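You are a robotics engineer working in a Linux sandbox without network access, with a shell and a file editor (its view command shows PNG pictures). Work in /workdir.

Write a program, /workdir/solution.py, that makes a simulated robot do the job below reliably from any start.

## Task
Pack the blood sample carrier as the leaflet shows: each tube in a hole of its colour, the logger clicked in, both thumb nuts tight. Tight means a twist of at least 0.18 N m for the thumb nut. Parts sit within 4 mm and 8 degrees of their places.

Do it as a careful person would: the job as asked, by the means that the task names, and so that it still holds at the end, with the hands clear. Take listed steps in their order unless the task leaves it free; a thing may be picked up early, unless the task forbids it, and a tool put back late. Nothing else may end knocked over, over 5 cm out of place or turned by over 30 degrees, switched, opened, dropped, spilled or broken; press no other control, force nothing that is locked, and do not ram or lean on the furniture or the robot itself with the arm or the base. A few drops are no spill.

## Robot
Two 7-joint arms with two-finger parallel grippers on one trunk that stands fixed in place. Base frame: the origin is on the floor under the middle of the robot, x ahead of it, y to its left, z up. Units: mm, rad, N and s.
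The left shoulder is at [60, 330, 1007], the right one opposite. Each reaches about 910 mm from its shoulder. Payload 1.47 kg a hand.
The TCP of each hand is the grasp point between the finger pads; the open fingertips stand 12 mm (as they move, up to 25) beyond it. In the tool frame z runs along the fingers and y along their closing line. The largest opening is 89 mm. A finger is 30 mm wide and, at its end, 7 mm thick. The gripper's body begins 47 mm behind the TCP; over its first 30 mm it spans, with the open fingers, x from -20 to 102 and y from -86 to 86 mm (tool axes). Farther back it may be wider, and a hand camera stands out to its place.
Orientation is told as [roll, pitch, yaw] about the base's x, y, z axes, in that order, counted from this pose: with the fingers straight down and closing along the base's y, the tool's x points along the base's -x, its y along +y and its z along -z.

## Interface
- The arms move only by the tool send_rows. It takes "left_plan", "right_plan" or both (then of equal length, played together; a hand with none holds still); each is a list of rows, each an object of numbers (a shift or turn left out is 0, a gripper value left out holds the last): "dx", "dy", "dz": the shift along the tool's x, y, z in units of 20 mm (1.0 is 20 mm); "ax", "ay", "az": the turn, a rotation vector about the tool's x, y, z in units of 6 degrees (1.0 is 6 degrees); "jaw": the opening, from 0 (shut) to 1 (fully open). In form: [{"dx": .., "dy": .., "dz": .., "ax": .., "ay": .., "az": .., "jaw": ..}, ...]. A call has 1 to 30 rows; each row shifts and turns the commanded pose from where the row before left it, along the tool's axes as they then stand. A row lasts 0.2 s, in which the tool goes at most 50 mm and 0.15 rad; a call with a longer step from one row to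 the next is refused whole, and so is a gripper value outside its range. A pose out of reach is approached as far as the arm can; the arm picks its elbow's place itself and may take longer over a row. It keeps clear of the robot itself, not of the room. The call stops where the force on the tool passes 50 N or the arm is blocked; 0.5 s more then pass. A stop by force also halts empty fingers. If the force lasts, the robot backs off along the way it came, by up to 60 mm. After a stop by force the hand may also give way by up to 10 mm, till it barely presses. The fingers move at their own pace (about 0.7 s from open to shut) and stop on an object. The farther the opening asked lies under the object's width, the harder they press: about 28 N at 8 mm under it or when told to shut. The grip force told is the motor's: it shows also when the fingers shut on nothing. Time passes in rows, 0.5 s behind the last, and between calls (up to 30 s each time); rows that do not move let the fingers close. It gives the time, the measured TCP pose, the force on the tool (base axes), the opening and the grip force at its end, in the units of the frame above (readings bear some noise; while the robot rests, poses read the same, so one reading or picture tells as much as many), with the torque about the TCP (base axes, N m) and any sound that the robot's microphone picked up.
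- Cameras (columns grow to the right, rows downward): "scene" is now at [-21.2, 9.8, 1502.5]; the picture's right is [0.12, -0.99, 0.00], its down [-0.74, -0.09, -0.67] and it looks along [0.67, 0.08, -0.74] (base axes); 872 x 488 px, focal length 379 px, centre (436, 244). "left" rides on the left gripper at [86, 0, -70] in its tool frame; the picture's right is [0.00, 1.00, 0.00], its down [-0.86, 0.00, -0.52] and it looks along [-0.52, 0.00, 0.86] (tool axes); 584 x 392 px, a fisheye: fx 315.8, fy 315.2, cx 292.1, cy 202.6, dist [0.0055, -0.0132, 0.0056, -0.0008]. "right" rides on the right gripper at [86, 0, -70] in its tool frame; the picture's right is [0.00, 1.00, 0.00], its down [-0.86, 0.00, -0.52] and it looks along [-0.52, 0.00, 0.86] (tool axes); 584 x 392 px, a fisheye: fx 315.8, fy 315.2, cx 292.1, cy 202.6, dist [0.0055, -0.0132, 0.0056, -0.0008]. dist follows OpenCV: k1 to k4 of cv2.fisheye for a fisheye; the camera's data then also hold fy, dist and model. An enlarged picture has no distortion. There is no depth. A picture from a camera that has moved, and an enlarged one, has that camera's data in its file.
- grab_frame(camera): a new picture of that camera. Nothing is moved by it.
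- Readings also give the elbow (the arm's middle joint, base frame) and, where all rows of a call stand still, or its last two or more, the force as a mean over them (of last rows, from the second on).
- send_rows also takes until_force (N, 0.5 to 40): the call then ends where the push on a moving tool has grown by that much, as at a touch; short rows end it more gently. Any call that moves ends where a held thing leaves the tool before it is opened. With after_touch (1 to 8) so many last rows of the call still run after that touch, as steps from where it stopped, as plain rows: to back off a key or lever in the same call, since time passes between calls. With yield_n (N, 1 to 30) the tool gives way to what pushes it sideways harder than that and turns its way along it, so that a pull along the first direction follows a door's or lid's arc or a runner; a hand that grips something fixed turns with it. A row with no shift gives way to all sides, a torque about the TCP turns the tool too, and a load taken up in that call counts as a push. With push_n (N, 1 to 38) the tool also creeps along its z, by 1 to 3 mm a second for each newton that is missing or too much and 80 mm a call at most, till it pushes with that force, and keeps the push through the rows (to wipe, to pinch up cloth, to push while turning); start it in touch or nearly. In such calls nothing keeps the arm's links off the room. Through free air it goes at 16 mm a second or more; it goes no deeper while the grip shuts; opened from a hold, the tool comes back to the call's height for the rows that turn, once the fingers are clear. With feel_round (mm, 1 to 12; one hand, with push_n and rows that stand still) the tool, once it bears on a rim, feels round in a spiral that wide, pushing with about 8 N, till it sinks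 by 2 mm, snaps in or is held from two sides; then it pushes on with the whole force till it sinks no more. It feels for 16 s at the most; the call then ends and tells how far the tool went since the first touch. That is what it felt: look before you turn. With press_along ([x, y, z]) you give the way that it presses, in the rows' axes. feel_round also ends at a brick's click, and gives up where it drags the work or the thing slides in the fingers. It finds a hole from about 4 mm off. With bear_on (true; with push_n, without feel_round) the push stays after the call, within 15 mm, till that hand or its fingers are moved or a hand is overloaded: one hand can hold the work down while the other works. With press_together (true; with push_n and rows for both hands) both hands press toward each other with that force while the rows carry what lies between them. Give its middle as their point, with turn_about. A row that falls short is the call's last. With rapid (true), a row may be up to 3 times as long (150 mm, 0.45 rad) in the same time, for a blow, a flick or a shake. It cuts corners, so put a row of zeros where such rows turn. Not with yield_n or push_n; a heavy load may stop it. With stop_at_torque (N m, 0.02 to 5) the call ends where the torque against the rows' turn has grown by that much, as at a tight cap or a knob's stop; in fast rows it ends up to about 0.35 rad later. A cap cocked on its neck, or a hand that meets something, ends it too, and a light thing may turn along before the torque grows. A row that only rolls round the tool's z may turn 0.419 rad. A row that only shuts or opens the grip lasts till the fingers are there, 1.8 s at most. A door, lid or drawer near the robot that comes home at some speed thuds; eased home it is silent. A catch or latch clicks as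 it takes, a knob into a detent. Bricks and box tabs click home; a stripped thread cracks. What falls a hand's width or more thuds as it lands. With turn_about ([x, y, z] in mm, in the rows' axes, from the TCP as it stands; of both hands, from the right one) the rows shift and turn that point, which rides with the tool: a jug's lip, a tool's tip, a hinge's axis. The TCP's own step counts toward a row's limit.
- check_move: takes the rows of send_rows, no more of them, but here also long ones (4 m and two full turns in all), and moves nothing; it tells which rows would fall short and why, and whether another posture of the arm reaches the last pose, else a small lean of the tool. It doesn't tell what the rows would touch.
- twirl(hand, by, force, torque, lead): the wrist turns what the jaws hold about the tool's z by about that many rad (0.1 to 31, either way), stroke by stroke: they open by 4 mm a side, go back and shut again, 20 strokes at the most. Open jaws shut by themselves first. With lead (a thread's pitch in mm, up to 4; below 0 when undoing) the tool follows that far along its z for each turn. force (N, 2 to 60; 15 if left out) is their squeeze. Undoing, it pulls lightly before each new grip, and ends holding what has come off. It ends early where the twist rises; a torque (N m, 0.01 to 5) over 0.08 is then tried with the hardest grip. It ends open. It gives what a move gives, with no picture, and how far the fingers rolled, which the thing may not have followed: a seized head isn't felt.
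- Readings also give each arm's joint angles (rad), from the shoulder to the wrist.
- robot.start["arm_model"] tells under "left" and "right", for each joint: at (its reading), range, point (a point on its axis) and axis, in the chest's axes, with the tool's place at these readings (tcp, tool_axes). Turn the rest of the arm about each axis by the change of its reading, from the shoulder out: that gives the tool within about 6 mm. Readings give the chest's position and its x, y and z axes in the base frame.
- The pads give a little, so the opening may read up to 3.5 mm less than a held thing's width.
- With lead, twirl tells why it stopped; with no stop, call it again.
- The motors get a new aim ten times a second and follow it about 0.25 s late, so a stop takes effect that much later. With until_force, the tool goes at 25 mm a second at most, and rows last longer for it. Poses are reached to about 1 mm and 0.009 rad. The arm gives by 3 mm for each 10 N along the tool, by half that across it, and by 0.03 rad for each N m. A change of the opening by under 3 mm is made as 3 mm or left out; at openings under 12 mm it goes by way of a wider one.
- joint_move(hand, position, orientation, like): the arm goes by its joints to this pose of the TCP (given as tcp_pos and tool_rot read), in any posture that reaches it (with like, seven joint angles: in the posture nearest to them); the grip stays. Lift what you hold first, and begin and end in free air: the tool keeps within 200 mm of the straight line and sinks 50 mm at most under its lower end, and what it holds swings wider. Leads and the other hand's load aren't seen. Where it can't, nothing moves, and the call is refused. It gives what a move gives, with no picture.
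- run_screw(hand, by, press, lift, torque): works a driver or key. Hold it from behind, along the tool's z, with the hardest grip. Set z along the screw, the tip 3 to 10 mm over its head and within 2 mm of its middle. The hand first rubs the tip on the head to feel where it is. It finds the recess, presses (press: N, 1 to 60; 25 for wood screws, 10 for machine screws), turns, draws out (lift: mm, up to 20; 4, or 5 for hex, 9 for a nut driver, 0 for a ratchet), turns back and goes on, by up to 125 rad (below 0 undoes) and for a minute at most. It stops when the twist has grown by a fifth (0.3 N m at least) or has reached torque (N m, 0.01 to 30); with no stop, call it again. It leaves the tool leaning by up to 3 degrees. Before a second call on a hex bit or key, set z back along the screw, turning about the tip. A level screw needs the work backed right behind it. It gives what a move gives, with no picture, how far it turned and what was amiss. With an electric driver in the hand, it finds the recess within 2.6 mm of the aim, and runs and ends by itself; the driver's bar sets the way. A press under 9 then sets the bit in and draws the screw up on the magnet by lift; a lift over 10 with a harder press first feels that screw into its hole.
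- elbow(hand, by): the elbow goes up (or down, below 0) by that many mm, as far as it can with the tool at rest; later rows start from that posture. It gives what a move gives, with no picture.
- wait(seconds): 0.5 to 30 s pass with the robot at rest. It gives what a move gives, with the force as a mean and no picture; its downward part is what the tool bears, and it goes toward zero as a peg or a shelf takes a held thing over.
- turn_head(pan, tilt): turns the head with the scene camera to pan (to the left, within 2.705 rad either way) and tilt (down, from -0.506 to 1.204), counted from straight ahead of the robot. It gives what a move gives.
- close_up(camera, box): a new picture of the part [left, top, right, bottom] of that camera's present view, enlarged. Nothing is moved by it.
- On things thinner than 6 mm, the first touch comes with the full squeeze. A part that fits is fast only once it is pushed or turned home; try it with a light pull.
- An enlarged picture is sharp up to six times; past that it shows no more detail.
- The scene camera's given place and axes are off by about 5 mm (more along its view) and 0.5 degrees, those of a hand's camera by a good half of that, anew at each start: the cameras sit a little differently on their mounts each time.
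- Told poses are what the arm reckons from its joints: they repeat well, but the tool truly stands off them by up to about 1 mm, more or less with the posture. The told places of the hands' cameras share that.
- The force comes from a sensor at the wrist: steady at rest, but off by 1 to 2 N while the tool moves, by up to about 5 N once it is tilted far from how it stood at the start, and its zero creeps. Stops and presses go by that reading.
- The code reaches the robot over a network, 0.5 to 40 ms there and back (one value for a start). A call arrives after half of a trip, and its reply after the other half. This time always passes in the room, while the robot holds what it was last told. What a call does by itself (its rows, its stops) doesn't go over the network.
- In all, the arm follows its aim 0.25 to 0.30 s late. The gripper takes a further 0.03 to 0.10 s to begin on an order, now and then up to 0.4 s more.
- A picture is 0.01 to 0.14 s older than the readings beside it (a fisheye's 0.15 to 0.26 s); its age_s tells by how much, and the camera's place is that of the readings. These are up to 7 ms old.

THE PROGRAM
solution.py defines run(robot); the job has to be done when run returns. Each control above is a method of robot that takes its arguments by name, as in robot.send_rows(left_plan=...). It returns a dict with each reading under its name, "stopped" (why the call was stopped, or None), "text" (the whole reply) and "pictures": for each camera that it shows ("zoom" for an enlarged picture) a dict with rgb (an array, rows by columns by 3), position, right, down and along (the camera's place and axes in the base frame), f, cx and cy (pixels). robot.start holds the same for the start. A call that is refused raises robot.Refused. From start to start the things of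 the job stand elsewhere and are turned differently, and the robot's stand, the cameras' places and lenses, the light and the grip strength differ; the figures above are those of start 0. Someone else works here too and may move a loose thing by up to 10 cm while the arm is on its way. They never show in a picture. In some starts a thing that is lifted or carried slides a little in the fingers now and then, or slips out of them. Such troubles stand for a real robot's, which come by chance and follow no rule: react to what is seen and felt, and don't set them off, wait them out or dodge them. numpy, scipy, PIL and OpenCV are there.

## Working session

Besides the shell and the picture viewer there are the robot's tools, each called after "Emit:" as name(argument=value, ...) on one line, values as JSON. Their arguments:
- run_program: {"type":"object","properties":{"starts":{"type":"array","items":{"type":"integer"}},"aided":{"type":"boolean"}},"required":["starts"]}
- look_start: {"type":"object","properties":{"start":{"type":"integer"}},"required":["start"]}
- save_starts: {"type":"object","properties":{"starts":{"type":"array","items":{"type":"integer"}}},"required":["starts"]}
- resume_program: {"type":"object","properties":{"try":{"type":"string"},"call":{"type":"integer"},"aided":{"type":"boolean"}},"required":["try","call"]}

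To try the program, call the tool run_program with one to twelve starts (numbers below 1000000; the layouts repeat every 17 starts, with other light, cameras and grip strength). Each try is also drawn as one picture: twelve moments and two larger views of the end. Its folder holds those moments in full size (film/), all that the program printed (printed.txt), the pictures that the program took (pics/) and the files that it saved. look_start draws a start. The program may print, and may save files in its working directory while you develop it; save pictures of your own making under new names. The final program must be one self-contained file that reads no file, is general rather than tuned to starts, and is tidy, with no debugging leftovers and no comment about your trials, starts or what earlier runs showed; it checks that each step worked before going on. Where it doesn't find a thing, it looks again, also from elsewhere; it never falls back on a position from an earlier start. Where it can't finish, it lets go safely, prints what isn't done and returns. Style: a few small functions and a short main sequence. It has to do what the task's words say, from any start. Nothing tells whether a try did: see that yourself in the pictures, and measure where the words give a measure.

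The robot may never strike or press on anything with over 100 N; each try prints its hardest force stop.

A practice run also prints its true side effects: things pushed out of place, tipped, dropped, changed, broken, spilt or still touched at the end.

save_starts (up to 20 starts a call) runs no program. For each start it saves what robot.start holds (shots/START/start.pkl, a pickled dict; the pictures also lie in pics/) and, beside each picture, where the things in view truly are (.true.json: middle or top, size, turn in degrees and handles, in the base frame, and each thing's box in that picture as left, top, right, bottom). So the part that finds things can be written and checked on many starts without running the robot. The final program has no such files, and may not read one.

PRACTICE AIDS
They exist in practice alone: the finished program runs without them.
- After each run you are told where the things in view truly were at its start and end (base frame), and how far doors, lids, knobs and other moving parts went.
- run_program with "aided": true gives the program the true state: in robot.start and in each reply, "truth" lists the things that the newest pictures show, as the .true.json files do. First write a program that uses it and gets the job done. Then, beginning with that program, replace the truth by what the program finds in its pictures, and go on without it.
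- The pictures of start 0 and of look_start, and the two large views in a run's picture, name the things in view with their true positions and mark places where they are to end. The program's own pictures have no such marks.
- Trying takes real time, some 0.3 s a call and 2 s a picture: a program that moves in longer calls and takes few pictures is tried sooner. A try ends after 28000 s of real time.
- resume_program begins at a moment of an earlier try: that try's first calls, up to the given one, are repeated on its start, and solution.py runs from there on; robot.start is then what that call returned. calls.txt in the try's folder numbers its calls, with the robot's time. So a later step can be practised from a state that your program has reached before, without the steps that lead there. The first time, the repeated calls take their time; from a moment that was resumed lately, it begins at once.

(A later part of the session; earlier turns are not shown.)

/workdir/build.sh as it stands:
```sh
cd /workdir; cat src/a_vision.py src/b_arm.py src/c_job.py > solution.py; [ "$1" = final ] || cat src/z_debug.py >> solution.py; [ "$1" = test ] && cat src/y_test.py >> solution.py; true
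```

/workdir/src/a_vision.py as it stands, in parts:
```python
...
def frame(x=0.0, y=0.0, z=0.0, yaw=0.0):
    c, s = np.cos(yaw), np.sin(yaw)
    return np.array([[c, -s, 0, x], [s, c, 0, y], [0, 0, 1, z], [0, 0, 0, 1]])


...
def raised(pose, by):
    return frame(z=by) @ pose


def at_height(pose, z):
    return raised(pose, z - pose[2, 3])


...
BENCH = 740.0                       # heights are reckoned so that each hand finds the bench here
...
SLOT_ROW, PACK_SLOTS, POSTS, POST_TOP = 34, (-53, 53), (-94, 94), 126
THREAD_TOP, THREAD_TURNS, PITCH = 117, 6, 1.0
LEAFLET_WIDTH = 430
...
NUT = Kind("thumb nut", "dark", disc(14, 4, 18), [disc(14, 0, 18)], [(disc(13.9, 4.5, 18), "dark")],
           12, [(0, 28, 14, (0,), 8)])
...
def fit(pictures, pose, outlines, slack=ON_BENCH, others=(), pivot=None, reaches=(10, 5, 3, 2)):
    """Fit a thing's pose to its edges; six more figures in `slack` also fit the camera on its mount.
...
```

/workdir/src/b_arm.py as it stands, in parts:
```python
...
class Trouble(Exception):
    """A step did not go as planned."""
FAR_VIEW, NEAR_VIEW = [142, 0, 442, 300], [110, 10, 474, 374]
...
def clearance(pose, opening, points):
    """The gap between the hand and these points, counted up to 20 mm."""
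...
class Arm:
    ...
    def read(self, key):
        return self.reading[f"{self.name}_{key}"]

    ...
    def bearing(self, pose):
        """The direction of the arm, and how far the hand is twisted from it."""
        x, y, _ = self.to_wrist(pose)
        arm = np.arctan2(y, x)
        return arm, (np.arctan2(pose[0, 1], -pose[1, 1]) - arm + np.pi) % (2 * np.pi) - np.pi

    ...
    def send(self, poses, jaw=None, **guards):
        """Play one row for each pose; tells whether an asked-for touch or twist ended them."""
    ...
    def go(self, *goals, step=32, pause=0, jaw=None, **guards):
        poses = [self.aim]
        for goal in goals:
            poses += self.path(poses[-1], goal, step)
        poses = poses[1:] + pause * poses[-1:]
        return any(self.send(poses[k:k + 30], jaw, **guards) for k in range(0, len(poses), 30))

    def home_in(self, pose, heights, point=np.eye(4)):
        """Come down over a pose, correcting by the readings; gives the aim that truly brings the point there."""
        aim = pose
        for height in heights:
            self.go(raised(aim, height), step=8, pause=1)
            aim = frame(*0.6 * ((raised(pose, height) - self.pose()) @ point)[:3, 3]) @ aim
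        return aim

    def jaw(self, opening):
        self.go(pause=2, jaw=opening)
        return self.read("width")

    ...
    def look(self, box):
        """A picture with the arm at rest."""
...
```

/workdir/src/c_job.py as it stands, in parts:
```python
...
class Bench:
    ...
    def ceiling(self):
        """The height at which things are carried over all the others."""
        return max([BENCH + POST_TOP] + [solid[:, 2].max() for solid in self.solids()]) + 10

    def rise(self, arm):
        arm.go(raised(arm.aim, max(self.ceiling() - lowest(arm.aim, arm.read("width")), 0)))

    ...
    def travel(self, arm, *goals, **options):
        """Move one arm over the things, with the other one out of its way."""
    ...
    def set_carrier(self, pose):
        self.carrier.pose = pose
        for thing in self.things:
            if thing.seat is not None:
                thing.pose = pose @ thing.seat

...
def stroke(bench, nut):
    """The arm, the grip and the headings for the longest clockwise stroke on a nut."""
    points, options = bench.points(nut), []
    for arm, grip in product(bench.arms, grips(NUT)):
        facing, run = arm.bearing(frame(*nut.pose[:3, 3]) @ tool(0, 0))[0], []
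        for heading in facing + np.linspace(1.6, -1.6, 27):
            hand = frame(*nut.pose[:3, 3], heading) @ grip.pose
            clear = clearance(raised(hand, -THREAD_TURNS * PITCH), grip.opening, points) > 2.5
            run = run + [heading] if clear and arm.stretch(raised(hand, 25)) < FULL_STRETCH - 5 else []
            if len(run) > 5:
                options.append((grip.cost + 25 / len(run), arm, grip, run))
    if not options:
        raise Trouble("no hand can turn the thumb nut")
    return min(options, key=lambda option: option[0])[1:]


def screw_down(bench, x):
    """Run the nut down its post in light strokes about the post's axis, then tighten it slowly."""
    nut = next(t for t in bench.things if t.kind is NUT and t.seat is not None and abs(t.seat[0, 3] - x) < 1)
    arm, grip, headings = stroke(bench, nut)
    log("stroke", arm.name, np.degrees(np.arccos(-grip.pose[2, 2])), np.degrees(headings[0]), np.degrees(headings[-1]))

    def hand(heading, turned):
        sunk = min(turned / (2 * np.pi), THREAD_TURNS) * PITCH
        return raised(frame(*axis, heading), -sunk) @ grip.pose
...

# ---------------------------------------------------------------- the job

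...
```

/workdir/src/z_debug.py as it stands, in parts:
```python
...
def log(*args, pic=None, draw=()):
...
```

Emit:
resume_program(try="027_start49", call=761)

```text
start 49: the program ran to its end; ended at 1199 s after 1 calls; force stops 0; side effects: none; picture: runs/031_start49/film.png
truly, at the start (base frame, mm): sample carrier middle [730.0, -60.0, 803.0], turned -107.0 degrees; white tube rack middle [609.0, 286.0, 761.0], turned 86.0 degrees; carrier lid middle [753.0, -349.0, 796.0], turned 170.0 degrees; purple sample tube middle [722.0, 214.0, 788.0], turned -69.0 degrees; purple sample tube middle [772.0, 190.0, 788.0], turned -69.0 degrees; red sample tube middle [693.0, 288.0, 788.0], turned -19.0 degrees; red sample tube middle [743.0, 265.0, 788.0], turned -19.0 degrees; yellow sample tube middle [736.0, 176.0, 788.0], turned -94.0 degrees; yellow sample tube middle [728.0, 302.0, 788.0], turned -94.0 degrees; green sample tube middle [707.0, 251.0, 788.0], turned -44.0 degrees; green sample tube middle [757.0, 227.0, 788.0], turned -44.0 degrees; cool pack middle [589.0, -105.0, 784.0], turned -29.0 degrees; cool pack middle [589.0, -229.0, 784.0], turned -106.0 degrees; temperature logger middle [530.0, 76.0, 782.0], turned -108.0 degrees; thumb nut middle [588.0, -341.0, 749.0], turned 1.0 degrees; thumb nut middle [550.0, -160.0, 749.0], turned -3.0 degrees
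truly, at the end (base frame, mm): sample carrier middle [730.0, -61.0, 803.0], turned -108.0 degrees; white tube rack middle [709.0, -54.0, 773.0], turned -108.0 degrees; carrier lid middle [731.0, -60.0, 822.0], turned -108.0 degrees; purple sample tube middle [711.0, -3.0, 802.0], turned -57.0 degrees; purple sample tube middle [737.0, -12.0, 802.0], turned -114.0 degrees; red sample tube middle [727.0, -42.0, 802.0], turned -42.0 degrees; red sample tube middle [701.0, -34.0, 802.0], turned -57.0 degrees; yellow sample tube middle [717.0, -72.0, 802.0], turned -62.0 degrees; yellow sample tube middle [691.0, -65.0, 802.0], turned -102.0 degrees; green sample tube middle [708.0, -103.0, 802.0], turned -65.0 degrees; green sample tube middle [681.0, -95.0, 802.0], turned -64.0 degrees; cool pack middle [747.0, -121.0, 796.0], turned -108.0 degrees; cool pack middle [779.0, -21.0, 796.0], turned -109.0 degrees; temperature logger middle [762.0, -71.0, 794.0], turned -108.0 degrees; thumb nut middle [701.0, -150.0, 860.0], turned -9.0 degrees; thumb nut middle [759.0, 29.0, 860.0], turned 18.0 degrees
t: 1199.0
left_tcp_pos: [568.0, 498.0, 1098.8]
left_tool_rot: [0.0, 0.203, -3.135]
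left_ft_force: [-0.2, -0.4, -0.6]
left_mean force: [-0.12, -0.35, -0.68]
left_moment: [0.07, -0.04, 0.01]
left_width: 36.4
left_grip_force: 0.0
left_joint angles: [-0.009, 0.04, -0.347, 1.674, 0.087, 1.241, -0.368]
left_elbow: [120.9, 348.0, 1297.9]
right_tcp_pos: [700.8, -151.7, 879.5]
right_tool_rot: [-0.004, -0.002, -1.485]
right_ft_force: [0.0, 0.0, 0.4]
right_mean force: [-0.05, -0.12, 0.36]
right_moment: [-0.01, 0.0, -0.02]
right_width: 42.5
right_grip_force: 0.1
right_joint angles: [0.016, 0.82, 0.428, 1.155, -0.328, 1.236, -1.227]
right_elbow: [307.0, -304.0, 1172.2]
chest position: [-0.1, -0.0, 1007.1]
chest axes: [[1.0, 0.0, 0.0], [0.0, 1.0, 0.0], [0.0, 0.0, 1.0]]
head pan, tilt: [0.0, 0.822]
fingers rolled: 0.471
strokes: 2
stopped: the twist at the wrist rose to the torque asked for
```

```bash
cd /workdir; cat runs/031*/printed.txt | cut -c1-300; cat > src/y_test.py <<'EOF'
def run(robot):
    pass
EOF
sh build.sh test
```

```text
t: 1199.0
left_tcp_pos: [568.0, 498.0, 1098.8]
left_tool_rot: [0.0, 0.203, -3.135]
left_ft_force: [-0.2, -0.4, -0.6]
left_mean force: [-0.12, -0.35, -0.68]
left_moment: [0.07, -0.04, 0.01]
left_width: 36.4
left_grip_force: 0.0
left_joint angles: [-0.009, 0.04, -0.347, 1.674, 0.087, 1.241, -0.368]
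left_elbow: [120.9, 348.0, 1297.9]
right_tcp_pos: [700.8, -151.7, 879.5]
right_tool_rot: [-0.004, -0.002, -1.485]
right_ft_force: [0.0, 0.0, 0.4]
right_mean force: [-0.05, -0.12, 0.36]
right_moment: [-0.01, 0.0, -0.02]
right_width: 42.5
right_grip_force: 0.1
right_joint angles: [0.016, 0.82, 0.428, 1.155, -0.328, 1.236, -1.227]
right_elbow: [307.0, -304.0, 1172.2]
chest position: [-0.1, -0.0, 1007.1]
chest axes: [[1.0, 0.0, 0.0], [0.0, 1.0, 0.0], [0.0, 0.0, 1.0]]
head pan, tilt: [0.0, 0.822]
fingers rolled: 0.471
strokes: 2
stopped: the twist at the wrist rose to the torque asked for
```

Emit:
resume_program(try="027_start49", call=761)

```text
start 49: the program ran to its end; ended at 1185 s after 0 calls; force stops 0; side effects: none; picture: runs/032_start49/film.png
truly, at the start (base frame, mm): sample carrier middle [730.0, -60.0, 803.0], turned -107.0 degrees; white tube rack middle [609.0, 286.0, 761.0], turned 86.0 degrees; carrier lid middle [753.0, -349.0, 796.0], turned 170.0 degrees; purple sample tube middle [722.0, 214.0, 788.0], turned -69.0 degrees; purple sample tube middle [772.0, 190.0, 788.0], turned -69.0 degrees; red sample tube middle [693.0, 288.0, 788.0], turned -19.0 degrees; red sample tube middle [743.0, 265.0, 788.0], turned -19.0 degrees; yellow sample tube middle [736.0, 176.0, 788.0], turned -94.0 degrees; yellow sample tube middle [728.0, 302.0, 788.0], turned -94.0 degrees; green sample tube middle [707.0, 251.0, 788.0], turned -44.0 degrees; green sample tube middle [757.0, 227.0, 788.0], turned -44.0 degrees; cool pack middle [589.0, -105.0, 784.0], turned -29.0 degrees; cool pack middle [589.0, -229.0, 784.0], turned -106.0 degrees; temperature logger middle [530.0, 76.0, 782.0], turned -108.0 degrees; thumb nut middle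 [588.0, -341.0, 749.0], turned 1.0 degrees; thumb nut middle [550.0, -160.0, 749.0], turned -3.0 degrees
truly, at the end (base frame, mm): sample carrier middle [730.0, -61.0, 803.0], turned -108.0 degrees; white tube rack middle [709.0, -53.0, 773.0], turned -108.0 degrees; carrier lid middle [731.0, -60.0, 822.0], turned -108.0 degrees; purple sample tube middle [711.0, -3.0, 802.0], turned -57.0 degrees; purple sample tube middle [737.0, -12.0, 802.0], turned -114.0 degrees; red sample tube middle [727.0, -42.0, 802.0], turned -42.0 degrees; red sample tube middle [701.0, -34.0, 802.0], turned -57.0 degrees; yellow sample tube middle [717.0, -72.0, 802.0], turned -62.0 degrees; yellow sample tube middle [691.0, -65.0, 802.0], turned -102.0 degrees; green sample tube middle [708.0, -103.0, 802.0], turned -65.0 degrees; green sample tube middle [681.0, -95.0, 802.0], turned -64.0 degrees; cool pack middle [747.0, -121.0, 796.0], turned -108.0 degrees; cool pack middle [779.0, -21.0, 796.0], turned -109.0 degrees; temperature logger middle [762.0, -71.0, 794.0], turned -108.0 degrees; thumb nut middle [701.0, -150.0, 860.0], turned 22.0 degrees; thumb nut middle [759.0, 29.0, 860.0], turned 18.0 degrees
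```

```bash
cd /workdir; python3 - <<'EOF'
p='src/c_job.py'; s=open(p).read()
old=s[s.index("def screw_down(bench, x):"):s.index("# ---------------------------------------------------------------- the job")]
new='''def over_nut(bench, arm, grip, nut, heading):
    """Look at the nut on its post and bring the open fingers round it; gives the post's axis as the arm meets it."""
    hand = frame(*nut.pose[:3, 3], heading) @ grip.pose
    bench.travel(arm, raised(hand, bench.ceiling() - nut.pose[2, 3]), jaw=grip.opening + 10)
    arm.go(raised(hand, 24), step=10)
    picture = arm.look(NEAR_VIEW)
    pose, support, visible, _ = fit([picture], nut.pose, NUT.outlines, (9, 9, 0.01, 1e-4, 1e-4, 1e-5), reaches=(40, 20, 10, 5, 3, 2))
    log("  nut", support, visible, pose, nut.pose, pic=picture, draw=[(pose, NUT)])
    if support < 0.5:
        raise Trouble("the thumb nut does not show on its post")
    aim = arm.home_in(frame(*pose[:3, 3], heading) @ grip.pose, (24, 21, 18))
    if arm.go(aim, step=4, until_force=5, jaw=grip.opening):
        raise Trouble("the fingers met something at the thumb nut")
    return (aim @ inv(grip.pose))[:2, 3]


def screw_down(bench, x):
    """Run the nut down its post in light strokes about the post's axis, then tighten it slowly."""
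    nut = next(t for t in bench.things if t.kind is NUT and t.seat is not None and abs(t.seat[0, 3] - x) < 1)
    arm, grip, headings = stroke(bench, nut)
    log("stroke", arm.name, np.degrees(np.arccos(-grip.pose[2, 2])), np.degrees(headings[0]), np.degrees(headings[-1]))
    axis = over_nut(bench, arm, grip, nut, np.mean(headings))

    def hand(heading, turned=0.0):
        return frame(*axis, BENCH + max(nut.seat[2, 3] - turned * PITCH / (2 * np.pi), THREAD_FOOT), heading) @ grip.pose

    def twist():
        return (arm.read("moment") + np.cross((arm.pose()[:3, 3] - (*axis, 0)) / 1000, arm.read("ft_force")))[2]

    def turn(headings, squeeze, torque):
        """One stroke; tells the twist that it met."""
        arm.send([hand(h) for h in np.linspace(sum(arm.bearing(arm.pose())), headings[0], 26)[1:]][::1])
        if abs(arm.jaw(grip.width - squeeze) - grip.width) > 3.5:
            raise Trouble("the thumb nut is not in the grip")
        before = twist()
        met = torque if arm.send([hand(h, headings[0] - h) for h in headings[1:]], stop_at_torque=torque) else twist() - before
        nut.seat = at_height(nut.seat, (hand(0, headings[0] - sum(arm.bearing(arm.pose()))) @ inv(grip.pose))[2, 3] - BENCH)
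        bench.set_carrier(bench.carrier.pose)
        log("  stroke", torque, met, nut.seat[2, 3], np.degrees(headings[0] - sum(arm.bearing(arm.pose()))), ((arm.pose() - arm.aim) @ inv(grip.pose))[:3, 3], arm.read("ft_force"), arm.read("grip_force"), arm.read("width"))
        arm.jaw(grip.opening)
        return met

    slow = np.arange(headings[0], headings[-1], -0.03)[:31]
    for _ in range(90):
        if turn(headings, 6, 0.1) >= 0.1 and nut.seat[2, 3] < THREAD_FOOT + 1.5:
            if any(turn(slow, grip.width, 0.35) > 0.24 for _ in range(3)):
                return bench.rise(arm)
    raise Trouble("the thumb nut does not come tight")


'''
new=new.replace('''        arm.send([hand(h) for h in np.linspace(sum(arm.bearing(arm.pose())), headings[0], 26)[1:]][::1])
''','''        arm.send([hand(h) for h in np.arange(headings[0], sum(arm.bearing(arm.pose())) - 0.01, -0.13)[::-1]] or [hand(headings[0])])
''')
s=s.replace(old,new)
s=s.replace("clearance(raised(hand, -THREAD_TURNS * PITCH), grip.opening","clearance(raised(hand, THREAD_FOOT - nut.seat[2, 3]), grip.opening")
open(p,'w').write(s)
p='src/a_vision.py'; s=open(p).read()
s=s.replace("THREAD_TOP, THREAD_TURNS, PITCH = 117, 6, 1.0","THREAD_TOP, THREAD_FOOT, PITCH = 117, 111, 1.0")
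open(p,'w').write(s)
EOF
grep -n THREAD_TURNS src/*.py; sh build.sh; python3 -c "import solution"
```

```text
(no output)
```

Emit:
run_program(starts=[100,101,102,103,104,105,106,107])

```text
start 100: the program ran to its end; ended at 1017 s after 838 calls; force stops 0; side effects: none; picture: runs/033_start100/film.png
truly, at the start (base frame, mm): sample carrier middle [730.0, -61.0, 803.0], turned -107.0 degrees; white tube rack middle [609.0, 286.0, 761.0], turned 86.0 degrees; carrier lid middle [753.0, -349.0, 796.0], turned 170.0 degrees; purple sample tube middle [722.0, 213.0, 788.0], turned -69.0 degrees; purple sample tube middle [772.0, 190.0, 788.0], turned -69.0 degrees; red sample tube middle [693.0, 288.0, 788.0], turned -19.0 degrees; red sample tube middle [743.0, 264.0, 788.0], turned -19.0 degrees; yellow sample tube middle [736.0, 176.0, 788.0], turned -94.0 degrees; yellow sample tube middle [729.0, 302.0, 788.0], turned -94.0 degrees; green sample tube middle [707.0, 251.0, 788.0], turned -44.0 degrees; green sample tube middle [757.0, 227.0, 788.0], turned -44.0 degrees; cool pack middle [589.0, -105.0, 784.0], turned -29.0 degrees; cool pack middle [589.0, -230.0, 784.0], turned -106.0 degrees; temperature logger middle [530.0, 76.0, 782.0], turned -108.0 degrees; thumb nut middle [588.0, -341.0, 749.0], turned 1.0 degrees; thumb nut middle [550.0, -160.0, 749.0], turned -3.0 degrees
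truly, at the end (base frame, mm): sample carrier middle [730.0, -61.0, 803.0], turned -107.0 degrees; white tube rack middle [708.0, -54.0, 773.0], turned -107.0 degrees; carrier lid middle [753.0, -349.0, 796.0], turned 170.0 degrees; purple sample tube middle [710.0, -4.0, 802.0], turned -60.0 degrees; purple sample tube middle [736.0, -12.0, 802.0], turned -115.0 degrees; red sample tube middle [727.0, -42.0, 802.0], turned -42.0 degrees; red sample tube middle [699.0, -34.0, 802.0], turned -60.0 degrees; yellow sample tube middle [717.0, -73.0, 802.0], turned -52.0 degrees; yellow sample tube middle [729.0, 302.0, 788.0], turned -93.0 degrees; green sample tube middle [707.0, 251.0, 788.0], turned -44.0 degrees; green sample tube middle [757.0, 227.0, 788.0], turned -44.0 degrees; cool pack middle [589.0, -105.0, 784.0], turned -29.0 degrees; cool pack middle [589.0, -230.0, 784.0], turned -106.0 degrees; temperature logger middle [530.0, 76.0, 782.0], turned -108.0 degrees; thumb nut middle [588.0, -341.0, 749.0], turned 1.0 degrees; thumb nut middle [550.0, -160.0, 749.0], turned -3.0 degrees
Trouble (put in a yellow tube): the yellow tube is not in its seat
Trouble (put in a yellow tube): the yellow tube does not go in
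Trouble (put in a yellow tube): the yellow tube does not go in
Trouble (put in a yellow tube): the yellow tube does not go in
Trouble (put in a yellow tube): the yellow tube does not go in
Not done: put in a yellow tube; put in a yellow tube; put in a green tube; put in a green tube; put in a cool pack; put in a cool pack; put in the logger; click the logger in; put on the lid; put on a thumb nut; put on a thumb nut; tighten a thumb nut; tighten a thumb nut

start 101: the program ran to its end; ended at 1152 s after 729 calls; force stops 0; side effects: none; picture: runs/033_start101/film.png
truly, at the start (base frame, mm): sample carrier middle [725.0, 94.0, 803.0], turned -99.0 degrees; white tube rack middle [564.0, 338.0, 761.0], turned 72.0 degrees; carrier lid middle [757.0, -190.0, 796.0], turned 89.0 degrees; purple sample tube middle [695.0, 313.0, 788.0], turned -97.0 degrees; purple sample tube middle [728.0, 268.0, 788.0], turned -97.0 degrees; red sample tube middle [704.0, 392.0, 788.0], turned -47.0 degrees; red sample tube middle [738.0, 348.0, 788.0], turned -47.0 degrees; yellow sample tube middle [691.0, 273.0, 788.0], turned -122.0 degrees; yellow sample tube middle [742.0, 388.0, 788.0], turned -122.0 degrees; green sample tube middle [700.0, 352.0, 788.0], turned -72.0 degrees; green sample tube middle [733.0, 308.0, 788.0], turned -72.0 degrees; cool pack middle [562.0, -13.0, 784.0], turned -15.0 degrees; cool pack middle [655.0, -85.0, 784.0], turned 119.0 degrees; temperature logger middle [579.0, 186.0, 782.0], turned -83.0 degrees; thumb nut middle [548.0, 113.0, 749.0], turned -22.0 degrees; thumb nut middle [570.0, -306.0, 749.0], turned 85.0 degrees
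truly, at the end (base frame, mm): sample carrier middle [724.0, 94.0, 803.0], turned -99.0 degrees; white tube rack middle [703.0, 97.0, 773.0], turned -99.0 degrees; carrier lid middle [725.0, 93.0, 822.0], turned 81.0 degrees; purple sample tube middle [724.0, 143.0, 802.0], turned -74.0 degrees; purple sample tube middle [696.0, 147.0, 802.0], turned -107.0 degrees; red sample tube middle [719.0, 111.0, 802.0], turned -56.0 degrees; red sample tube middle [691.0, 115.0, 802.0], turned -51.0 degrees; yellow sample tube middle [687.0, 83.0, 802.0], turned -127.0 degrees; yellow sample tube middle [714.0, 79.0, 802.0], turned -130.0 degrees; green sample tube middle [682.0, 52.0, 802.0], turned -72.0 degrees; green sample tube middle [709.0, 48.0, 802.0], turned -75.0 degrees; cool pack middle [767.0, 140.0, 796.0], turned 81.0 degrees; cool pack middle [750.0, 37.0, 796.0], turned 81.0 degrees; temperature logger middle [758.0, 89.0, 794.0], turned -98.0 degrees; thumb nut middle [739.0, 187.0, 860.0], turned -29.0 degrees; thumb nut middle [710.0, 1.0, 860.0], turned 75.0 degrees
The carrier is packed.

start 102: the program ran to its end; ended at 1582 s after 1044 calls; force stops 0; side effects: none; picture: runs/033_start102/film.png
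truly, at the start (base frame, mm): sample carrier middle [732.0, 102.0, 803.0], turned -106.0 degrees; white tube rack middle [687.0, 485.0, 761.0], turned 174.0 degrees; carrier lid middle [676.0, -179.0, 796.0], turned -95.0 degrees; purple sample tube middle [694.0, 307.0, 788.0], turned -89.0 degrees; purple sample tube middle [732.0, 268.0, 788.0], turned -89.0 degrees; red sample tube middle [692.0, 387.0, 788.0], turned -39.0 degrees; red sample tube middle [731.0, 348.0, 788.0], turned -39.0 degrees; yellow sample tube middle [694.0, 267.0, 788.0], turned -114.0 degrees; yellow sample tube middle [730.0, 388.0, 788.0], turned -114.0 degrees; green sample tube middle [693.0, 347.0, 788.0], turned -64.0 degrees; green sample tube middle [732.0, 308.0, 788.0], turned -64.0 degrees; cool pack middle [790.0, -83.0, 784.0], turned -69.0 degrees; cool pack middle [561.0, -113.0, 784.0], turned 114.0 degrees; temperature logger middle [578.0, 92.0, 782.0], turned -103.0 degrees; thumb nut middle [541.0, -240.0, 749.0], turned 73.0 degrees; thumb nut middle [526.0, 134.0, 749.0], turned -121.0 degrees
truly, at the end (base frame, mm): sample carrier middle [731.0, 102.0, 803.0], turned -107.0 degrees; white tube rack middle [711.0, 109.0, 773.0], turned -107.0 degrees; carrier lid middle [732.0, 101.0, 822.0], turned -107.0 degrees; purple sample tube middle [712.0, 159.0, 802.0], turned -107.0 degrees; purple sample tube middle [738.0, 151.0, 802.0], turned -77.0 degrees; red sample tube middle [702.0, 128.0, 802.0], turned -63.0 degrees; red sample tube middle [729.0, 120.0, 802.0], turned 3.0 degrees; yellow sample tube middle [720.0, 89.0, 802.0], turned -130.0 degrees; yellow sample tube middle [692.0, 97.0, 802.0], turned -129.0 degrees; green sample tube middle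 [683.0, 66.0, 802.0], turned -85.0 degrees; green sample tube middle [711.0, 59.0, 802.0], turned -87.0 degrees; cool pack middle [749.0, 41.0, 796.0], turned -107.0 degrees; cool pack middle [780.0, 143.0, 796.0], turned 73.0 degrees; temperature logger middle [764.0, 92.0, 794.0], turned -107.0 degrees; thumb nut middle [704.0, 12.0, 860.0], turned 61.0 degrees; thumb nut middle [759.0, 192.0, 860.0], turned -135.0 degrees
Trouble (put in the rack): the rack is not where it was
Trouble (put on the lid): the lid does not go in
Trouble (put on the lid): the lid does not go in
The carrier is packed.

start 103: the program ran to its end; ended at 1133 s after 708 calls; force stops 0; side effects: none; picture: runs/033_start103/film.png
truly, at the start (base frame, mm): sample carrier middle [702.0, -89.0, 803.0], turned -95.0 degrees; white tube rack middle [598.0, 179.0, 761.0], turned -78.0 degrees; carrier lid middle [691.0, -401.0, 796.0], turned 109.0 degrees; purple sample tube middle [685.0, 120.0, 788.0], turned -90.0 degrees; purple sample tube middle [723.0, 80.0, 788.0], turned -90.0 degrees; red sample tube middle [685.0, 200.0, 788.0], turned -40.0 degrees; red sample tube middle [723.0, 160.0, 788.0], turned -40.0 degrees; yellow sample tube middle [685.0, 80.0, 788.0], turned -115.0 degrees; yellow sample tube middle [723.0, 200.0, 788.0], turned -115.0 degrees; green sample tube middle [685.0, 160.0, 788.0], turned -65.0 degrees; green sample tube middle [723.0, 120.0, 788.0], turned -65.0 degrees; cool pack middle [562.0, -198.0, 784.0], turned -48.0 degrees; cool pack middle [555.0, -361.0, 784.0], turned 107.0 degrees; temperature logger middle [618.0, 59.0, 782.0], turned -79.0 degrees; thumb nut middle [797.0, 109.0, 749.0], turned 133.0 degrees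; thumb nut middle [585.0, 2.0, 749.0], turned -46.0 degrees
truly, at the end (base frame, mm): sample carrier middle [702.0, -89.0, 803.0], turned -95.0 degrees; white tube rack middle [680.0, -87.0, 773.0], turned -94.0 degrees; carrier lid middle [703.0, -89.0, 822.0], turned 85.0 degrees; purple sample tube middle [698.0, -40.0, 802.0], turned -94.0 degrees; purple sample tube middle [670.0, -38.0, 802.0], turned -94.0 degrees; red sample tube middle [695.0, -72.0, 802.0], turned -13.0 degrees; red sample tube middle [668.0, -70.0, 802.0], turned -51.0 degrees; yellow sample tube middle [693.0, -103.0, 802.0], turned -60.0 degrees; yellow sample tube middle [665.0, -101.0, 802.0], turned -118.0 degrees; green sample tube middle [691.0, -135.0, 802.0], turned -7.0 degrees; green sample tube middle [663.0, -134.0, 802.0], turned -74.0 degrees; cool pack middle [733.0, -144.0, 796.0], turned -94.0 degrees; cool pack middle [741.0, -38.0, 796.0], turned 85.0 degrees; temperature logger middle [736.0, -91.0, 794.0], turned -95.0 degrees; thumb nut middle [695.0, -182.0, 860.0], turned 73.0 degrees; thumb nut middle [710.0, 5.0, 860.0], turned -45.0 degrees
The carrier is packed.

start 104: the program ran to its end; ended at 1445 s after 980 calls; force stops 0; side effects: none; picture: runs/033_start104/film.png
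truly, at the start (base frame, mm): sample carrier middle [696.0, 58.0, 803.0], turned 3.0 degrees; white tube rack middle [576.0, 285.0, 761.0], turned -90.0 degrees; carrier lid middle [724.0, -228.0, 796.0], turned -109.0 degrees; purple sample tube middle [663.0, 355.0, 788.0], turned -105.0 degrees; purple sample tube middle [689.0, 306.0, 788.0], turned -105.0 degrees; red sample tube middle [684.0, 432.0, 788.0], turned -55.0 degrees; red sample tube middle [710.0, 384.0, 788.0], turned -55.0 degrees; yellow sample tube middle [652.0, 317.0, 788.0], turned -130.0 degrees; yellow sample tube middle [720.0, 422.0, 788.0], turned -130.0 degrees; green sample tube middle [673.0, 394.0, 788.0], turned -80.0 degrees; green sample tube middle [699.0, 345.0, 788.0], turned -80.0 degrees; cool pack middle [530.0, -28.0, 784.0], turned 107.0 degrees; cool pack middle [573.0, -277.0, 784.0], turned -120.0 degrees; temperature logger middle [675.0, 196.0, 782.0], turned -126.0 degrees; thumb nut middle [548.0, 151.0, 749.0], turned 126.0 degrees; thumb nut middle [547.0, -111.0, 749.0], turned 96.0 degrees
truly, at the end (base frame, mm): sample carrier middle [700.0, 59.0, 803.0], turned 2.0 degrees; white tube rack middle [702.0, 38.0, 773.0], turned 2.0 degrees; carrier lid middle [701.0, 58.0, 822.0], turned -178.0 degrees; purple sample tube middle [655.0, 22.0, 802.0], turned 139.0 degrees; purple sample tube middle [654.0, 50.0, 802.0], turned -104.0 degrees; red sample tube middle [686.0, 51.0, 802.0], turned -49.0 degrees; red sample tube middle [687.0, 23.0, 802.0], turned -68.0 degrees; yellow sample tube middle [717.0, 52.0, 802.0], turned -126.0 degrees; yellow sample tube middle [719.0, 24.0, 802.0], turned -135.0 degrees; green sample tube middle [751.0, 26.0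, 802.0], turned -81.0 degrees; green sample tube middle [750.0, 53.0, 802.0], turned -88.0 degrees; cool pack middle [647.0, 91.0, 796.0], turned 2.0 degrees; cool pack middle [753.0, 94.0, 796.0], turned -178.0 degrees; temperature logger middle [699.0, 93.0, 794.0], turned 2.0 degrees; thumb nut middle [794.0, 62.0, 861.0], turned -85.0 degrees; thumb nut middle [607.0, 55.0, 860.0], turned 70.0 degrees
Trouble (put in the logger): the logger does not go in
Trouble (put in the logger): the logger does not go in
The carrier is packed.

start 105: the program ran to its end; ended at 1126 s after 689 calls; force stops 0; side effects: none; picture: runs/033_start105/film.png
truly, at the start (base frame, mm): sample carrier middle [714.0, 9.0, 803.0], turned -95.0 degrees; white tube rack middle [594.0, 364.0, 761.0], turned 112.0 degrees; carrier lid middle [743.0, -261.0, 796.0], turned -101.0 degrees; purple sample tube middle [703.0, 248.0, 788.0], turned -79.0 degrees; purple sample tube middle [747.0, 215.0, 788.0], turned -79.0 degrees; red sample tube middle [688.0, 326.0, 788.0], turned -29.0 degrees; red sample tube middle [733.0, 294.0, 788.0], turned -29.0 degrees; yellow sample tube middle [710.0, 208.0, 788.0], turned -104.0 degrees; yellow sample tube middle [725.0, 333.0, 788.0], turned -104.0 degrees; green sample tube middle [695.0, 287.0, 788.0], turned -54.0 degrees; green sample tube middle [740.0, 255.0, 788.0], turned -54.0 degrees; cool pack middle [568.0, -166.0, 784.0], turned 115.0 degrees; cool pack middle [585.0, -381.0, 784.0], turned -68.0 degrees; temperature logger middle [636.0, 181.0, 782.0], turned -91.0 degrees; thumb nut middle [595.0, 65.0, 749.0], turned 9.0 degrees; thumb nut middle [585.0, 4.0, 749.0], turned 53.0 degrees
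truly, at the end (base frame, mm): sample carrier middle [714.0, 8.0, 803.0], turned -95.0 degrees; white tube rack middle [693.0, 10.0, 773.0], turned -95.0 degrees; carrier lid middle [715.0, 8.0, 822.0], turned -95.0 degrees; purple sample tube middle [711.0, 57.0, 802.0], turned -28.0 degrees; purple sample tube middle [683.0, 60.0, 802.0], turned -83.0 degrees; red sample tube middle [680.0, 27.0, 802.0], turned -25.0 degrees; red sample tube middle [708.0, 25.0, 802.0], turned -32.0 degrees; yellow sample tube middle [677.0, -5.0, 802.0], turned -115.0 degrees; yellow sample tube middle [705.0, -7.0, 802.0], turned -111.0 degrees; green sample tube middle [702.0, -39.0, 802.0], turned -61.0 degrees; green sample tube middle [674.0, -36.0, 802.0], turned -57.0 degrees; cool pack middle [754.0, 58.0, 796.0], turned 85.0 degrees; cool pack middle [744.0, -48.0, 796.0], turned -95.0 degrees; temperature logger middle [748.0, 5.0, 794.0], turned -94.0 degrees; thumb nut middle [706.0, -86.0, 860.0], turned -21.0 degrees; thumb nut middle [723.0, 101.0, 860.0], turned 84.0 degrees
The carrier is packed.

start 106: the program ran to its end; ended at 1124 s after 699 calls; force stops 0; side effects: none; picture: runs/033_start106/film.png
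truly, at the start (base frame, mm): sample carrier middle [665.0, -26.0, 803.0], turned -84.0 degrees; white tube rack middle [552.0, 216.0, 761.0], turned 82.0 degrees; carrier lid middle [676.0, -331.0, 796.0], turned 95.0 degrees; purple sample tube middle [718.0, 261.0, 788.0], turned -115.0 degrees; purple sample tube middle [736.0, 208.0, 788.0], turned -115.0 degrees; red sample tube middle [752.0, 333.0, 788.0], turned -65.0 degrees; red sample tube middle [769.0, 281.0, 788.0], turned -65.0 degrees; yellow sample tube middle [701.0, 224.0, 788.0], turned -140.0 degrees; yellow sample tube middle [786.0, 317.0, 788.0], turned -140.0 degrees; green sample tube middle [735.0, 297.0, 788.0], turned -90.0 degrees; green sample tube middle [752.0, 244.0, 788.0], turned -90.0 degrees; cool pack middle [543.0, -399.0, 784.0], turned 125.0 degrees; cool pack middle [537.0, -252.0, 784.0], turned -178.0 degrees; temperature logger middle [527.0, 38.0, 782.0], turned -93.0 degrees; thumb nut middle [561.0, -185.0, 749.0], turned -64.0 degrees; thumb nut middle [787.0, 83.0, 749.0], turned -7.0 degrees
truly, at the end (base frame, mm): sample carrier middle [663.0, -27.0, 803.0], turned -85.0 degrees; white tube rack middle [640.0, -29.0, 773.0], turned -85.0 degrees; carrier lid middle [663.0, -27.0, 822.0], turned 95.0 degrees; purple sample tube middle [649.0, 20.0, 802.0], turned -143.0 degrees; purple sample tube middle [622.0, 17.0, 802.0], turned -82.0 degrees; red sample tube middle [652.0, -12.0, 802.0], turned -122.0 degrees; red sample tube middle [624.0, -15.0, 802.0], turned -32.0 degrees; yellow sample tube middle [627.0, -47.0, 802.0], turned -127.0 degrees; yellow sample tube middle [656.0, -44.0, 802.0], turned 136.0 degrees; green sample tube middle [658.0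, -76.0, 802.0], turned -176.0 degrees; green sample tube middle [630.0, -79.0, 802.0], turned -85.0 degrees; cool pack middle [693.0, 28.0, 796.0], turned 95.0 degrees; cool pack middle [702.0, -77.0, 796.0], turned 95.0 degrees; temperature logger middle [696.0, -24.0, 794.0], turned -86.0 degrees; thumb nut middle [671.0, -121.0, 860.0], turned -85.0 degrees; thumb nut middle [654.0, 66.0, 860.0], turned 1.0 degrees
The carrier is packed.

start 107: the program ran to its end; ended at 1118 s after 701 calls; force stops 0; side effects: none; picture: runs/033_start107/film.png
truly, at the start (base frame, mm): sample carrier middle [710.0, 8.0, 803.0], turned -80.0 degrees; white tube rack middle [550.0, 279.0, 761.0], turned -80.0 degrees; carrier lid middle [685.0, -393.0, 796.0], turned 167.0 degrees; purple sample tube middle [671.0, 251.0, 788.0], turned -88.0 degrees; purple sample tube middle [711.0, 213.0, 788.0], turned -88.0 degrees; red sample tube middle [668.0, 331.0, 788.0], turned -38.0 degrees; red sample tube middle [708.0, 293.0, 788.0], turned -38.0 degrees; yellow sample tube middle [673.0, 211.0, 788.0], turned -113.0 degrees; yellow sample tube middle [706.0, 333.0, 788.0], turned -113.0 degrees; green sample tube middle [670.0, 291.0, 788.0], turned -63.0 degrees; green sample tube middle [709.0, 253.0, 788.0], turned -63.0 degrees; cool pack middle [559.0, -251.0, 784.0], turned 174.0 degrees; cool pack middle [677.0, -223.0, 784.0], turned -150.0 degrees; temperature logger middle [587.0, 111.0, 782.0], turned -102.0 degrees; thumb nut middle [772.0, -166.0, 749.0], turned -155.0 degrees; thumb nut middle [525.0, 120.0, 749.0], turned -52.0 degrees
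truly, at the end (base frame, mm): sample carrier middle [708.0, 8.0, 803.0], turned -80.0 degrees; white tube rack middle [687.0, 4.0, 773.0], turned -80.0 degrees; carrier lid middle [709.0, 8.0, 822.0], turned 100.0 degrees; purple sample tube middle [664.0, 49.0, 802.0], turned -78.0 degrees; purple sample tube middle [692.0, 54.0, 802.0], turned -140.0 degrees; red sample tube middle [698.0, 23.0, 802.0], turned -90.0 degrees; red sample tube middle [671.0, 17.0, 802.0], turned -36.0 degrees; yellow sample tube middle [675.0, -14.0, 802.0], turned -102.0 degrees; yellow sample tube middle [704.0, -9.0, 802.0], turned 166.0 degrees; green sample tube middle [709.0, -41.0, 802.0], turned -143.0 degrees; green sample tube middle [682.0, -45.0, 802.0], turned -121.0 degrees; cool pack middle [751.0, -38.0, 796.0], turned 100.0 degrees; cool pack middle [733.0, 65.0, 796.0], turned -80.0 degrees; temperature logger middle [742.0, 14.0, 794.0], turned -80.0 degrees; thumb nut middle [725.0, -85.0, 860.0], turned 155.0 degrees; thumb nut middle [692.0, 101.0, 860.0], turned -36.0 degrees
The carrier is packed.
```

```bash
cd /workdir; grep -B12 -A3 "TROUBLE" runs/033_start100/log.txt | head -24 | cut -c1-220; echo; grep "placed" runs/033_*/log.txt | awk '$3<0.7' | cut -c1-150; for s in 100 101 102 103 104 105 106 107; do grep -B1 -A0 "stroke 0.35" runs/033_start$s/log.txt | grep -v "^--\|>>" | cut -c1-140 | sed "s/^/$s /"; done
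```

```text
    gap [-0.0 0.4 29.2] [-0.003 0.003 -0.002] [-0.3, -0.5, -0.5] 
    gap [0.1 0.3 16.5] [-0.003 0.003 -0.002] [-0.7, 0.0, -0.5] 
  placed 0.82 1.00 <-0.7 -0.1 0.6|0.0 -0.1 -0.1> #30
##### put in a yellow tube 254 
== yellow tube right 3.79 width 16 lean 45.00 drop 0 [-0.4 0.1 0.0 1.6 0.1 1.3 -0.4] 
  at yellow tube 1.00 1.00 <736.4 174.8 746.0|-0.0 -0.0 31.1> #31
  at yellow tube 1.00 1.00 <736.2 174.8 746.0|0.0 -0.0 31.1> #32
  gripped 15.90 24.00 <-0.5 -0.0 0.4|-0.0 0.3 -0.0> 
  held 0.85 0.69 <-0.3 0.5 -0.2|-0.1 -0.1 -0.0> carrier 0.97 0.40 <730.5 -61.6 740.0|-0.0 0.0 -107.4> #33
    gap [-0.1 -0.1 30.0] [-0.005 0.004 -0.004] [-0.6, -0.1, -0.2] 
    gap [-0.2 0.5 0.0] [-0.002 0.002 -0.002] [-0.8, 0.3, 2.5] 
  placed 0.38 1.00 <-1.6 -0.1 0.4|0.0 -0.2 -0.0> #34
TROUBLE the yellow tube is not in its seat 
##### put in a yellow tube 288 
survey #35
survey #36
--
== yellow tube left 3.86 width 16 lean 25.00 drop 8 [-0.8 0.1 0.5 1.7 0.0 1.2 -0.3] 
  at yellow tube 1.00 1.00 <728.6 301.1 746.0|0.0 -0.0 1.3> #49
  at yellow tube 1.00 1.00 <728.7 300.6 746.0|0.0 -0.0 1.3> #50
  gripped 15.90 23.10 <-0.1 -0.4 0.2|0.0 0.2 -0.0> 
  held 0.58 0.57 <0.2 -0.2 -0.3|0.0 0.4 0.1> carrier 0.98 0.63 <730.4 -61.2 740.0|-0.0 0.0 -107.5> #51
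  held 0.74 0.59 <0.1 0.0 -0.0|-0.0 0.3 -0.0> carrier 0.97 0.63 <730.6 -61.4 739.9|-0.0 0.0 -107.5> #52
  held 0.72 0.54 <-0.1 0.0 -0.1|-0.0 0.1 -0.0> carrier 0.97 0.63 <730.6 -61.5 739.9|-0.0 0.0 -107.5> #53

runs/033_start100/log.txt:  placed 0.69 1.00 <-0.4 0.1 0.4|-0.0 -0.1 0.0> #18
runs/033_start100/log.txt:  placed 0.38 1.00 <-1.6 -0.1 0.4|0.0 -0.2 -0.0> #34
runs/033_start101/log.txt:  placed 0.65 1.00 <-2.0 0.1 2.6|-0.0 -0.3 0.0> #24
runs/033_start103/log.txt:  placed 0.65 1.00 <1.1 -0.1 -0.8|0.0 0.2 -0.1> #40
runs/033_start106/log.txt:  placed 0.68 1.00 <-0.3 -0.2 0.5|0.0 -0.0 -0.0> #18
runs/033_start107/log.txt:  placed 0.68 1.00 <0.3 0.9 0.5|-0.1 -0.0 -0.0> #40
101   stroke 0.35 0.35 111.00 27.62 [0.000 0.000 0.000] [0.7, -0.1, 0.5] 28.50 27.20 
101   stroke 0.35 0.35 111.00 29.99 [0.000 0.000 0.000] [-1.0, 0.6, 1.6] 27.70 27.20 
102   stroke 0.35 0.35 111.00 25.77 [0.000 0.000 0.000] [-1.7, 1.9, 0.4] 23.90 27.80 
102   stroke 0.35 0.35 111.00 21.38 [0.000 0.000 0.000] [0.4, 0.9, -0.1] 23.30 26.60 
103   stroke 0.10 0.10 111.67 112.95 [-0.7 0.2 -0.8] [-1.1, -2.0, 0.3] 15.80 27.20 
103   stroke 0.35 0.02 111.52 51.45 [-0.6 0.3 -1.4] [-0.4, 0.6, 0.6] 28.10 27.20 
103   stroke 0.35 0.04 111.38 51.57 [-0.6 0.2 -1.2] [-0.8, 0.2, 0.4] 28.00 27.90 
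103   stroke 0.35 0.03 111.24 51.68 [-0.4 0.3 -1.3] [-0.6, -0.2, 0.6] 28.10 27.60 
103   stroke 0.35 0.35 111.00 29.50 [0.000 0.000 0.000] [-3.2, 3.0, 1.3] 27.60 27.20 
103   stroke 0.35 0.35 111.00 17.62 [0.000 0.000 0.000] [-0.2, -0.6, 0.6] 28.10 27.20 
104   stroke 0.35 0.35 111.00 40.10 [0.000 0.000 0.000] [0.2, 1.8, 1.2] 28.20 26.90 
104   stroke 0.10 0.10 112.43 45.26 [0.000 0.000 0.000] [0.4, -4.2, 1.1] 13.30 27.20 
104   stroke 0.35 0.31 112.29 51.34 [0.9 6.4 1.0] [-1.7, 3.3, 3.5] 27.80 28.10 
105   stroke 0.35 0.35 111.00 48.15 [0.000 0.000 0.000] [0.8, 1.0, 0.1] 28.20 27.20 
105   stroke 0.35 0.35 111.00 27.96 [0.000 0.000 0.000] [-1.4, -0.8, -0.1] 27.50 26.90 
106   stroke 0.35 0.35 111.00 25.39 [0.000 0.000 0.000] [1.0, -0.3, 0.0] 27.70 27.20 
106   stroke 0.35 0.35 111.00 32.59 [0.000 0.000 0.000] [0.1, -0.6, 0.1] 27.90 27.20 
107   stroke 0.35 0.35 111.00 32.20 [0.000 0.000 0.000] [-1.2, 2.3, 0.6] 27.80 26.70 
107   stroke 0.35 0.35 111.00 34.30 [0.000 0.000 0.000] [-3.6, 1.8, 0.5] 28.10 27.10 
```

```bash
cd /workdir; grep -A32 "put on the lid" runs/033_start102/log.txt | head -40 | cut -c1-220; grep -B12 "TROUBLE" runs/033_start102/log.txt | tail -0;  grep -A30 "put in the logger" runs/033_start104/log.txt | head -36 | cut -c1-220
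```

```text
##### put on the lid 526 
== lid left 3.46 width 76 lean 40.00 drop 0 [0.1 0.9 0.5 1.0 -0.4 1.0 0.3] 
  at lid 0.86 0.82 <677.8 -177.2 740.0|0.0 0.0 -94.2> #68
  at lid 0.77 0.83 <677.7 -177.4 740.0|0.0 0.0 -94.3> #69
  gripped 75.80 23.50 <0.1 0.3 -0.2|-0.2 -0.3 0.2> 
  held 0.89 0.39 <1.8 0.0 -5.2|-0.1 -0.0 -0.0> carrier 0.95 0.19 <733.3 103.1 740.0|0.0 0.0 -106.1> #70
    gap [-0.8 -1.2 22.5] [-0.016 0.001 0.005] [-1.1, 1.1, -0.8] 
    gap [-0.8 -1.2 22.5] [-0.016 0.001 0.005] [-1.1, 1.1, -0.8] 
  held 0.87 0.40 <-1.9 -0.0 0.6|-0.1 1.8 -0.0> carrier 0.95 0.18 <733.2 103.4 740.0|0.0 0.0 -106.1> #71
    gap [-0.9 -0.5 21.7] [-0.008 0.000 0.004] [-1.3, 1.1, -1.1] 
    gap [-0.9 -0.5 21.7] [-0.008 0.000 0.004] [-1.3, 1.1, -1.1] 
  held 0.70 0.37 <2.9 0.0 0.1|0.0 -3.5 -0.0> carrier 0.98 0.19 <733.5 103.3 740.0|0.0 0.0 -106.1> #72
    gap [0.2 0.1 23.8] [-0.004 -0.002 0.001] [-0.7, 0.4, -1.7] 
    gap [0.2 0.1 23.8] [-0.004 -0.002 0.001] [-0.7, 0.4, -1.7] 
  held 0.74 0.38 <0.2 0.0 -1.1|-0.0 0.3 0.1> carrier 0.98 0.26 <733.4 103.2 740.0|0.0 0.0 -106.1> #73
    gap [-1.2 0.4 17.3] [0.002 0.006 -0.002] [-3.7, 1.3, -3.4] 
    gap [-1.2 0.4 17.3] [0.002 0.006 -0.002] [-3.7, 1.3, -3.4] 
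  held 0.68 0.39 <-0.7 -0.0 -2.9|-0.0 2.0 -0.1> carrier 0.96 0.18 <733.2 103.2 740.0|0.0 0.0 -106.1> #74
    gap [0.0 -0.9 26.3] [-0.001 -0.001 -0.004] [-1.0, 0.0, -1.6] 
    gap [0.0 -0.9 26.3] [-0.001 -0.001 -0.004] [-1.0, 0.0, -1.6] 
  held 0.65 0.40 <-1.1 -0.0 2.4|-0.0 0.8 -0.0> carrier 0.98 0.18 <733.5 102.9 740.0|0.0 0.0 -106.1> #75
    gap [-0.1 -0.7 24.0] [0.000 0.001 0.004] [-1.3, 1.1, -0.6] 
    gap [-0.1 -0.7 24.0] [0.000 0.001 0.004] [-1.3, 1.1, -0.6] 
  held 0.89 0.40 <-0.9 -0.0 1.9|-0.1 0.1 -0.0> carrier 0.92 0.19 <733.3 103.1 740.0|0.0 0.0 -106.1> #76
    gap [-0.1 -0.7 21.9] [-0.003 0.004 0.002] [-1.1, 0.8, -1.0] 
    gap [-0.1 -0.7 21.9] [-0.003 0.004 0.002] [-1.1, 0.8, -1.0] 
  held 0.92 0.38 <2.7 -0.0 -0.9|-0.1 -3.0 -0.0> carrier 0.95 0.19 <733.3 103.3 740.0|0.0 0.0 -106.1> #77
    gap [-0.4 -1.1 24.1] [-0.005 -0.004 0.002] [-0.9, 1.5, -0.3] 
    gap [-0.4 -1.1 24.1] [-0.005 -0.004 0.002] [-0.9, 1.5, -0.3] 
TROUBLE the lid does not go in 
    gap [0.8 -0.5 6.0] [-0.005 0.001 -0.000] [-0.5, 0.6, -1.8] 
##### put on the lid 625 
== lid left 3.40 width 76 lean 40.00 drop 0 [0.8 0.9 -0.1 1.1 -0.7 0.6 1.2] 
  at lid 0.76 0.83 <680.0 -177.8 740.0|0.0 0.0 -94.1> #78
  at lid 0.75 0.83 <680.1 -177.9 740.0|0.0 0.0 -94.3> #79
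  gripped 75.80 23.90 <0.4 -0.2 0.0|-0.1 0.1 -0.2> 
  held 0.90 0.39 <0.6 -0.0 -4.6|-0.1 0.9 -0.0> carrier 0.95 0.19 <733.2 103.1 740.0|0.0 0.0 -106.1> #80
    gap [-0.4 -0.3 22.2] [-0.004 0.000 0.002] [-0.7, 0.8, -0.8] 
    gap [-0.4 -0.3 22.2] [-0.004 0.000 0.002] [-0.7, 0.8, -0.8] 
  held 0.88 0.39 <0.3 0.0 0.1|-0.1 0.0 -0.0> carrier 0.97 0.19 <733.4 103.0 740.0|0.0 0.0 -106.0> #81
##### put in the logger 417 
face 0.83 0.03 1.00 #54
== logger left 3.27 width 16 lean 5.00 drop 0 [-0.6 0.1 0.3 1.7 0.1 1.2 -0.4] 
  at logger 1.00 1.00 <676.1 197.0 740.0|0.0 -0.0 -124.3> #55
  at logger 0.99 1.00 <676.3 196.9 740.0|0.0 -0.0 -124.6> #56
  gripped 16.00 23.10 <-0.1 0.3 0.0|0.1 0.0 0.0> 
  held 0.97 0.56 <-0.4 0.5 -1.3|-0.1 -0.7 0.2> carrier 0.92 0.31 <695.8 57.6 740.0|-0.0 -0.0 2.8> #57
    gap [-0.1 -0.0 19.0] [0.003 0.001 0.001] [-0.2, 0.2, 0.9] 
    gap [-0.1 -0.0 19.0] [0.003 0.001 0.001] [-0.2, 0.2, 0.9] 
  held 0.97 0.57 <0.5 0.0 -0.4|0.0 -0.2 -0.0> carrier 0.96 0.26 <695.6 57.6 740.0|-0.0 -0.0 2.8> #58
    gap [0.1 0.5 16.0] [0.001 0.004 0.001] [-0.1, 0.2, 0.8] 
    gap [-0.1 -0.2 5.3] [0.001 0.004 0.001] [-0.7, 0.4, 1.7] 
  held 0.97 0.57 <0.9 -0.1 1.2|0.0 -0.4 0.1> carrier 0.96 0.26 <695.9 57.6 740.0|-0.0 -0.0 2.8> #59
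    gap [-0.4 -0.0 20.4] [0.003 0.002 -0.001] [-0.1, 0.2, 0.8] 
    gap [-0.4 -0.0 20.4] [0.003 0.002 -0.001] [-0.1, 0.2, 0.8] 
  held 0.98 0.57 <-0.0 -0.2 -0.1|0.1 -0.0 -0.0> carrier 0.96 0.26 <695.7 57.7 740.0|-0.0 -0.0 2.8> #60
    gap [0.2 -0.5 15.7] [0.003 0.003 -0.000] [-0.2, 0.2, 1.0] 
    gap [0.8 -0.4 4.3] [0.003 0.003 -0.000] [-0.5, 0.3, 2.1] 
  held 1.00 0.58 <-0.3 0.2 -0.3|-0.0 0.8 0.2> carrier 0.96 0.26 <695.8 57.8 740.0|-0.0 -0.0 2.8> #61
    gap [0.7 0.1 15.8] [0.006 -0.006 0.003] [2.7, 1.1, 0.8] 
    gap [1.0 0.3 7.0] [0.004 -0.006 0.005] [2.3, 0.9, 1.5] 
  held 0.98 0.57 <0.2 0.0 1.1|0.1 -0.4 0.1> carrier 0.96 0.27 <695.6 57.7 740.0|-0.0 -0.0 2.8> #62
    gap [1.4 -0.5 22.4] [0.005 -0.005 -0.000] [1.2, 0.1, 0.6] 
    gap [1.4 -0.5 22.4] [0.005 -0.005 -0.000] [1.2, 0.1, 0.6] 
  held 1.00 0.57 <-0.3 -0.1 -0.2|0.1 0.4 0.1> carrier 0.96 0.27 <695.7 57.9 740.0|-0.0 -0.0 2.8> #63
    gap [0.2 -0.5 15.8] [-0.001 0.003 -0.003] [-0.7, -1.2, 1.4] 
    gap [0.0 -0.1 6.0] [0.001 0.003 -0.001] [-1.0, -0.6, 1.5] 
  held 0.98 0.59 <0.1 0.3 0.4|-0.2 -0.3 0.0> carrier 0.96 0.27 <695.7 57.6 740.0|-0.0 -0.0 2.8> #64
    gap [0.2 0.3 23.8] [-0.000 -0.001 -0.001] [-0.2, 0.3, 0.8] 
    gap [0.2 0.3 23.8] [-0.000 -0.001 -0.001] [-0.2, 0.3, 0.8] 
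TROUBLE the logger does not go in 
--
##### put in the logger 528 
== logger left 3.21 width 16 lean 5.00 drop 0 [-0.2 0.7 0.5 1.3 -0.2 1.2 -1.8] 
  at logger 0.97 1.00 <677.2 195.2 740.0|0.0 -0.0 -123.0> #65
  at logger 0.99 1.00 <677.2 195.8 740.0|0.0 -0.0 -122.9> #66
```

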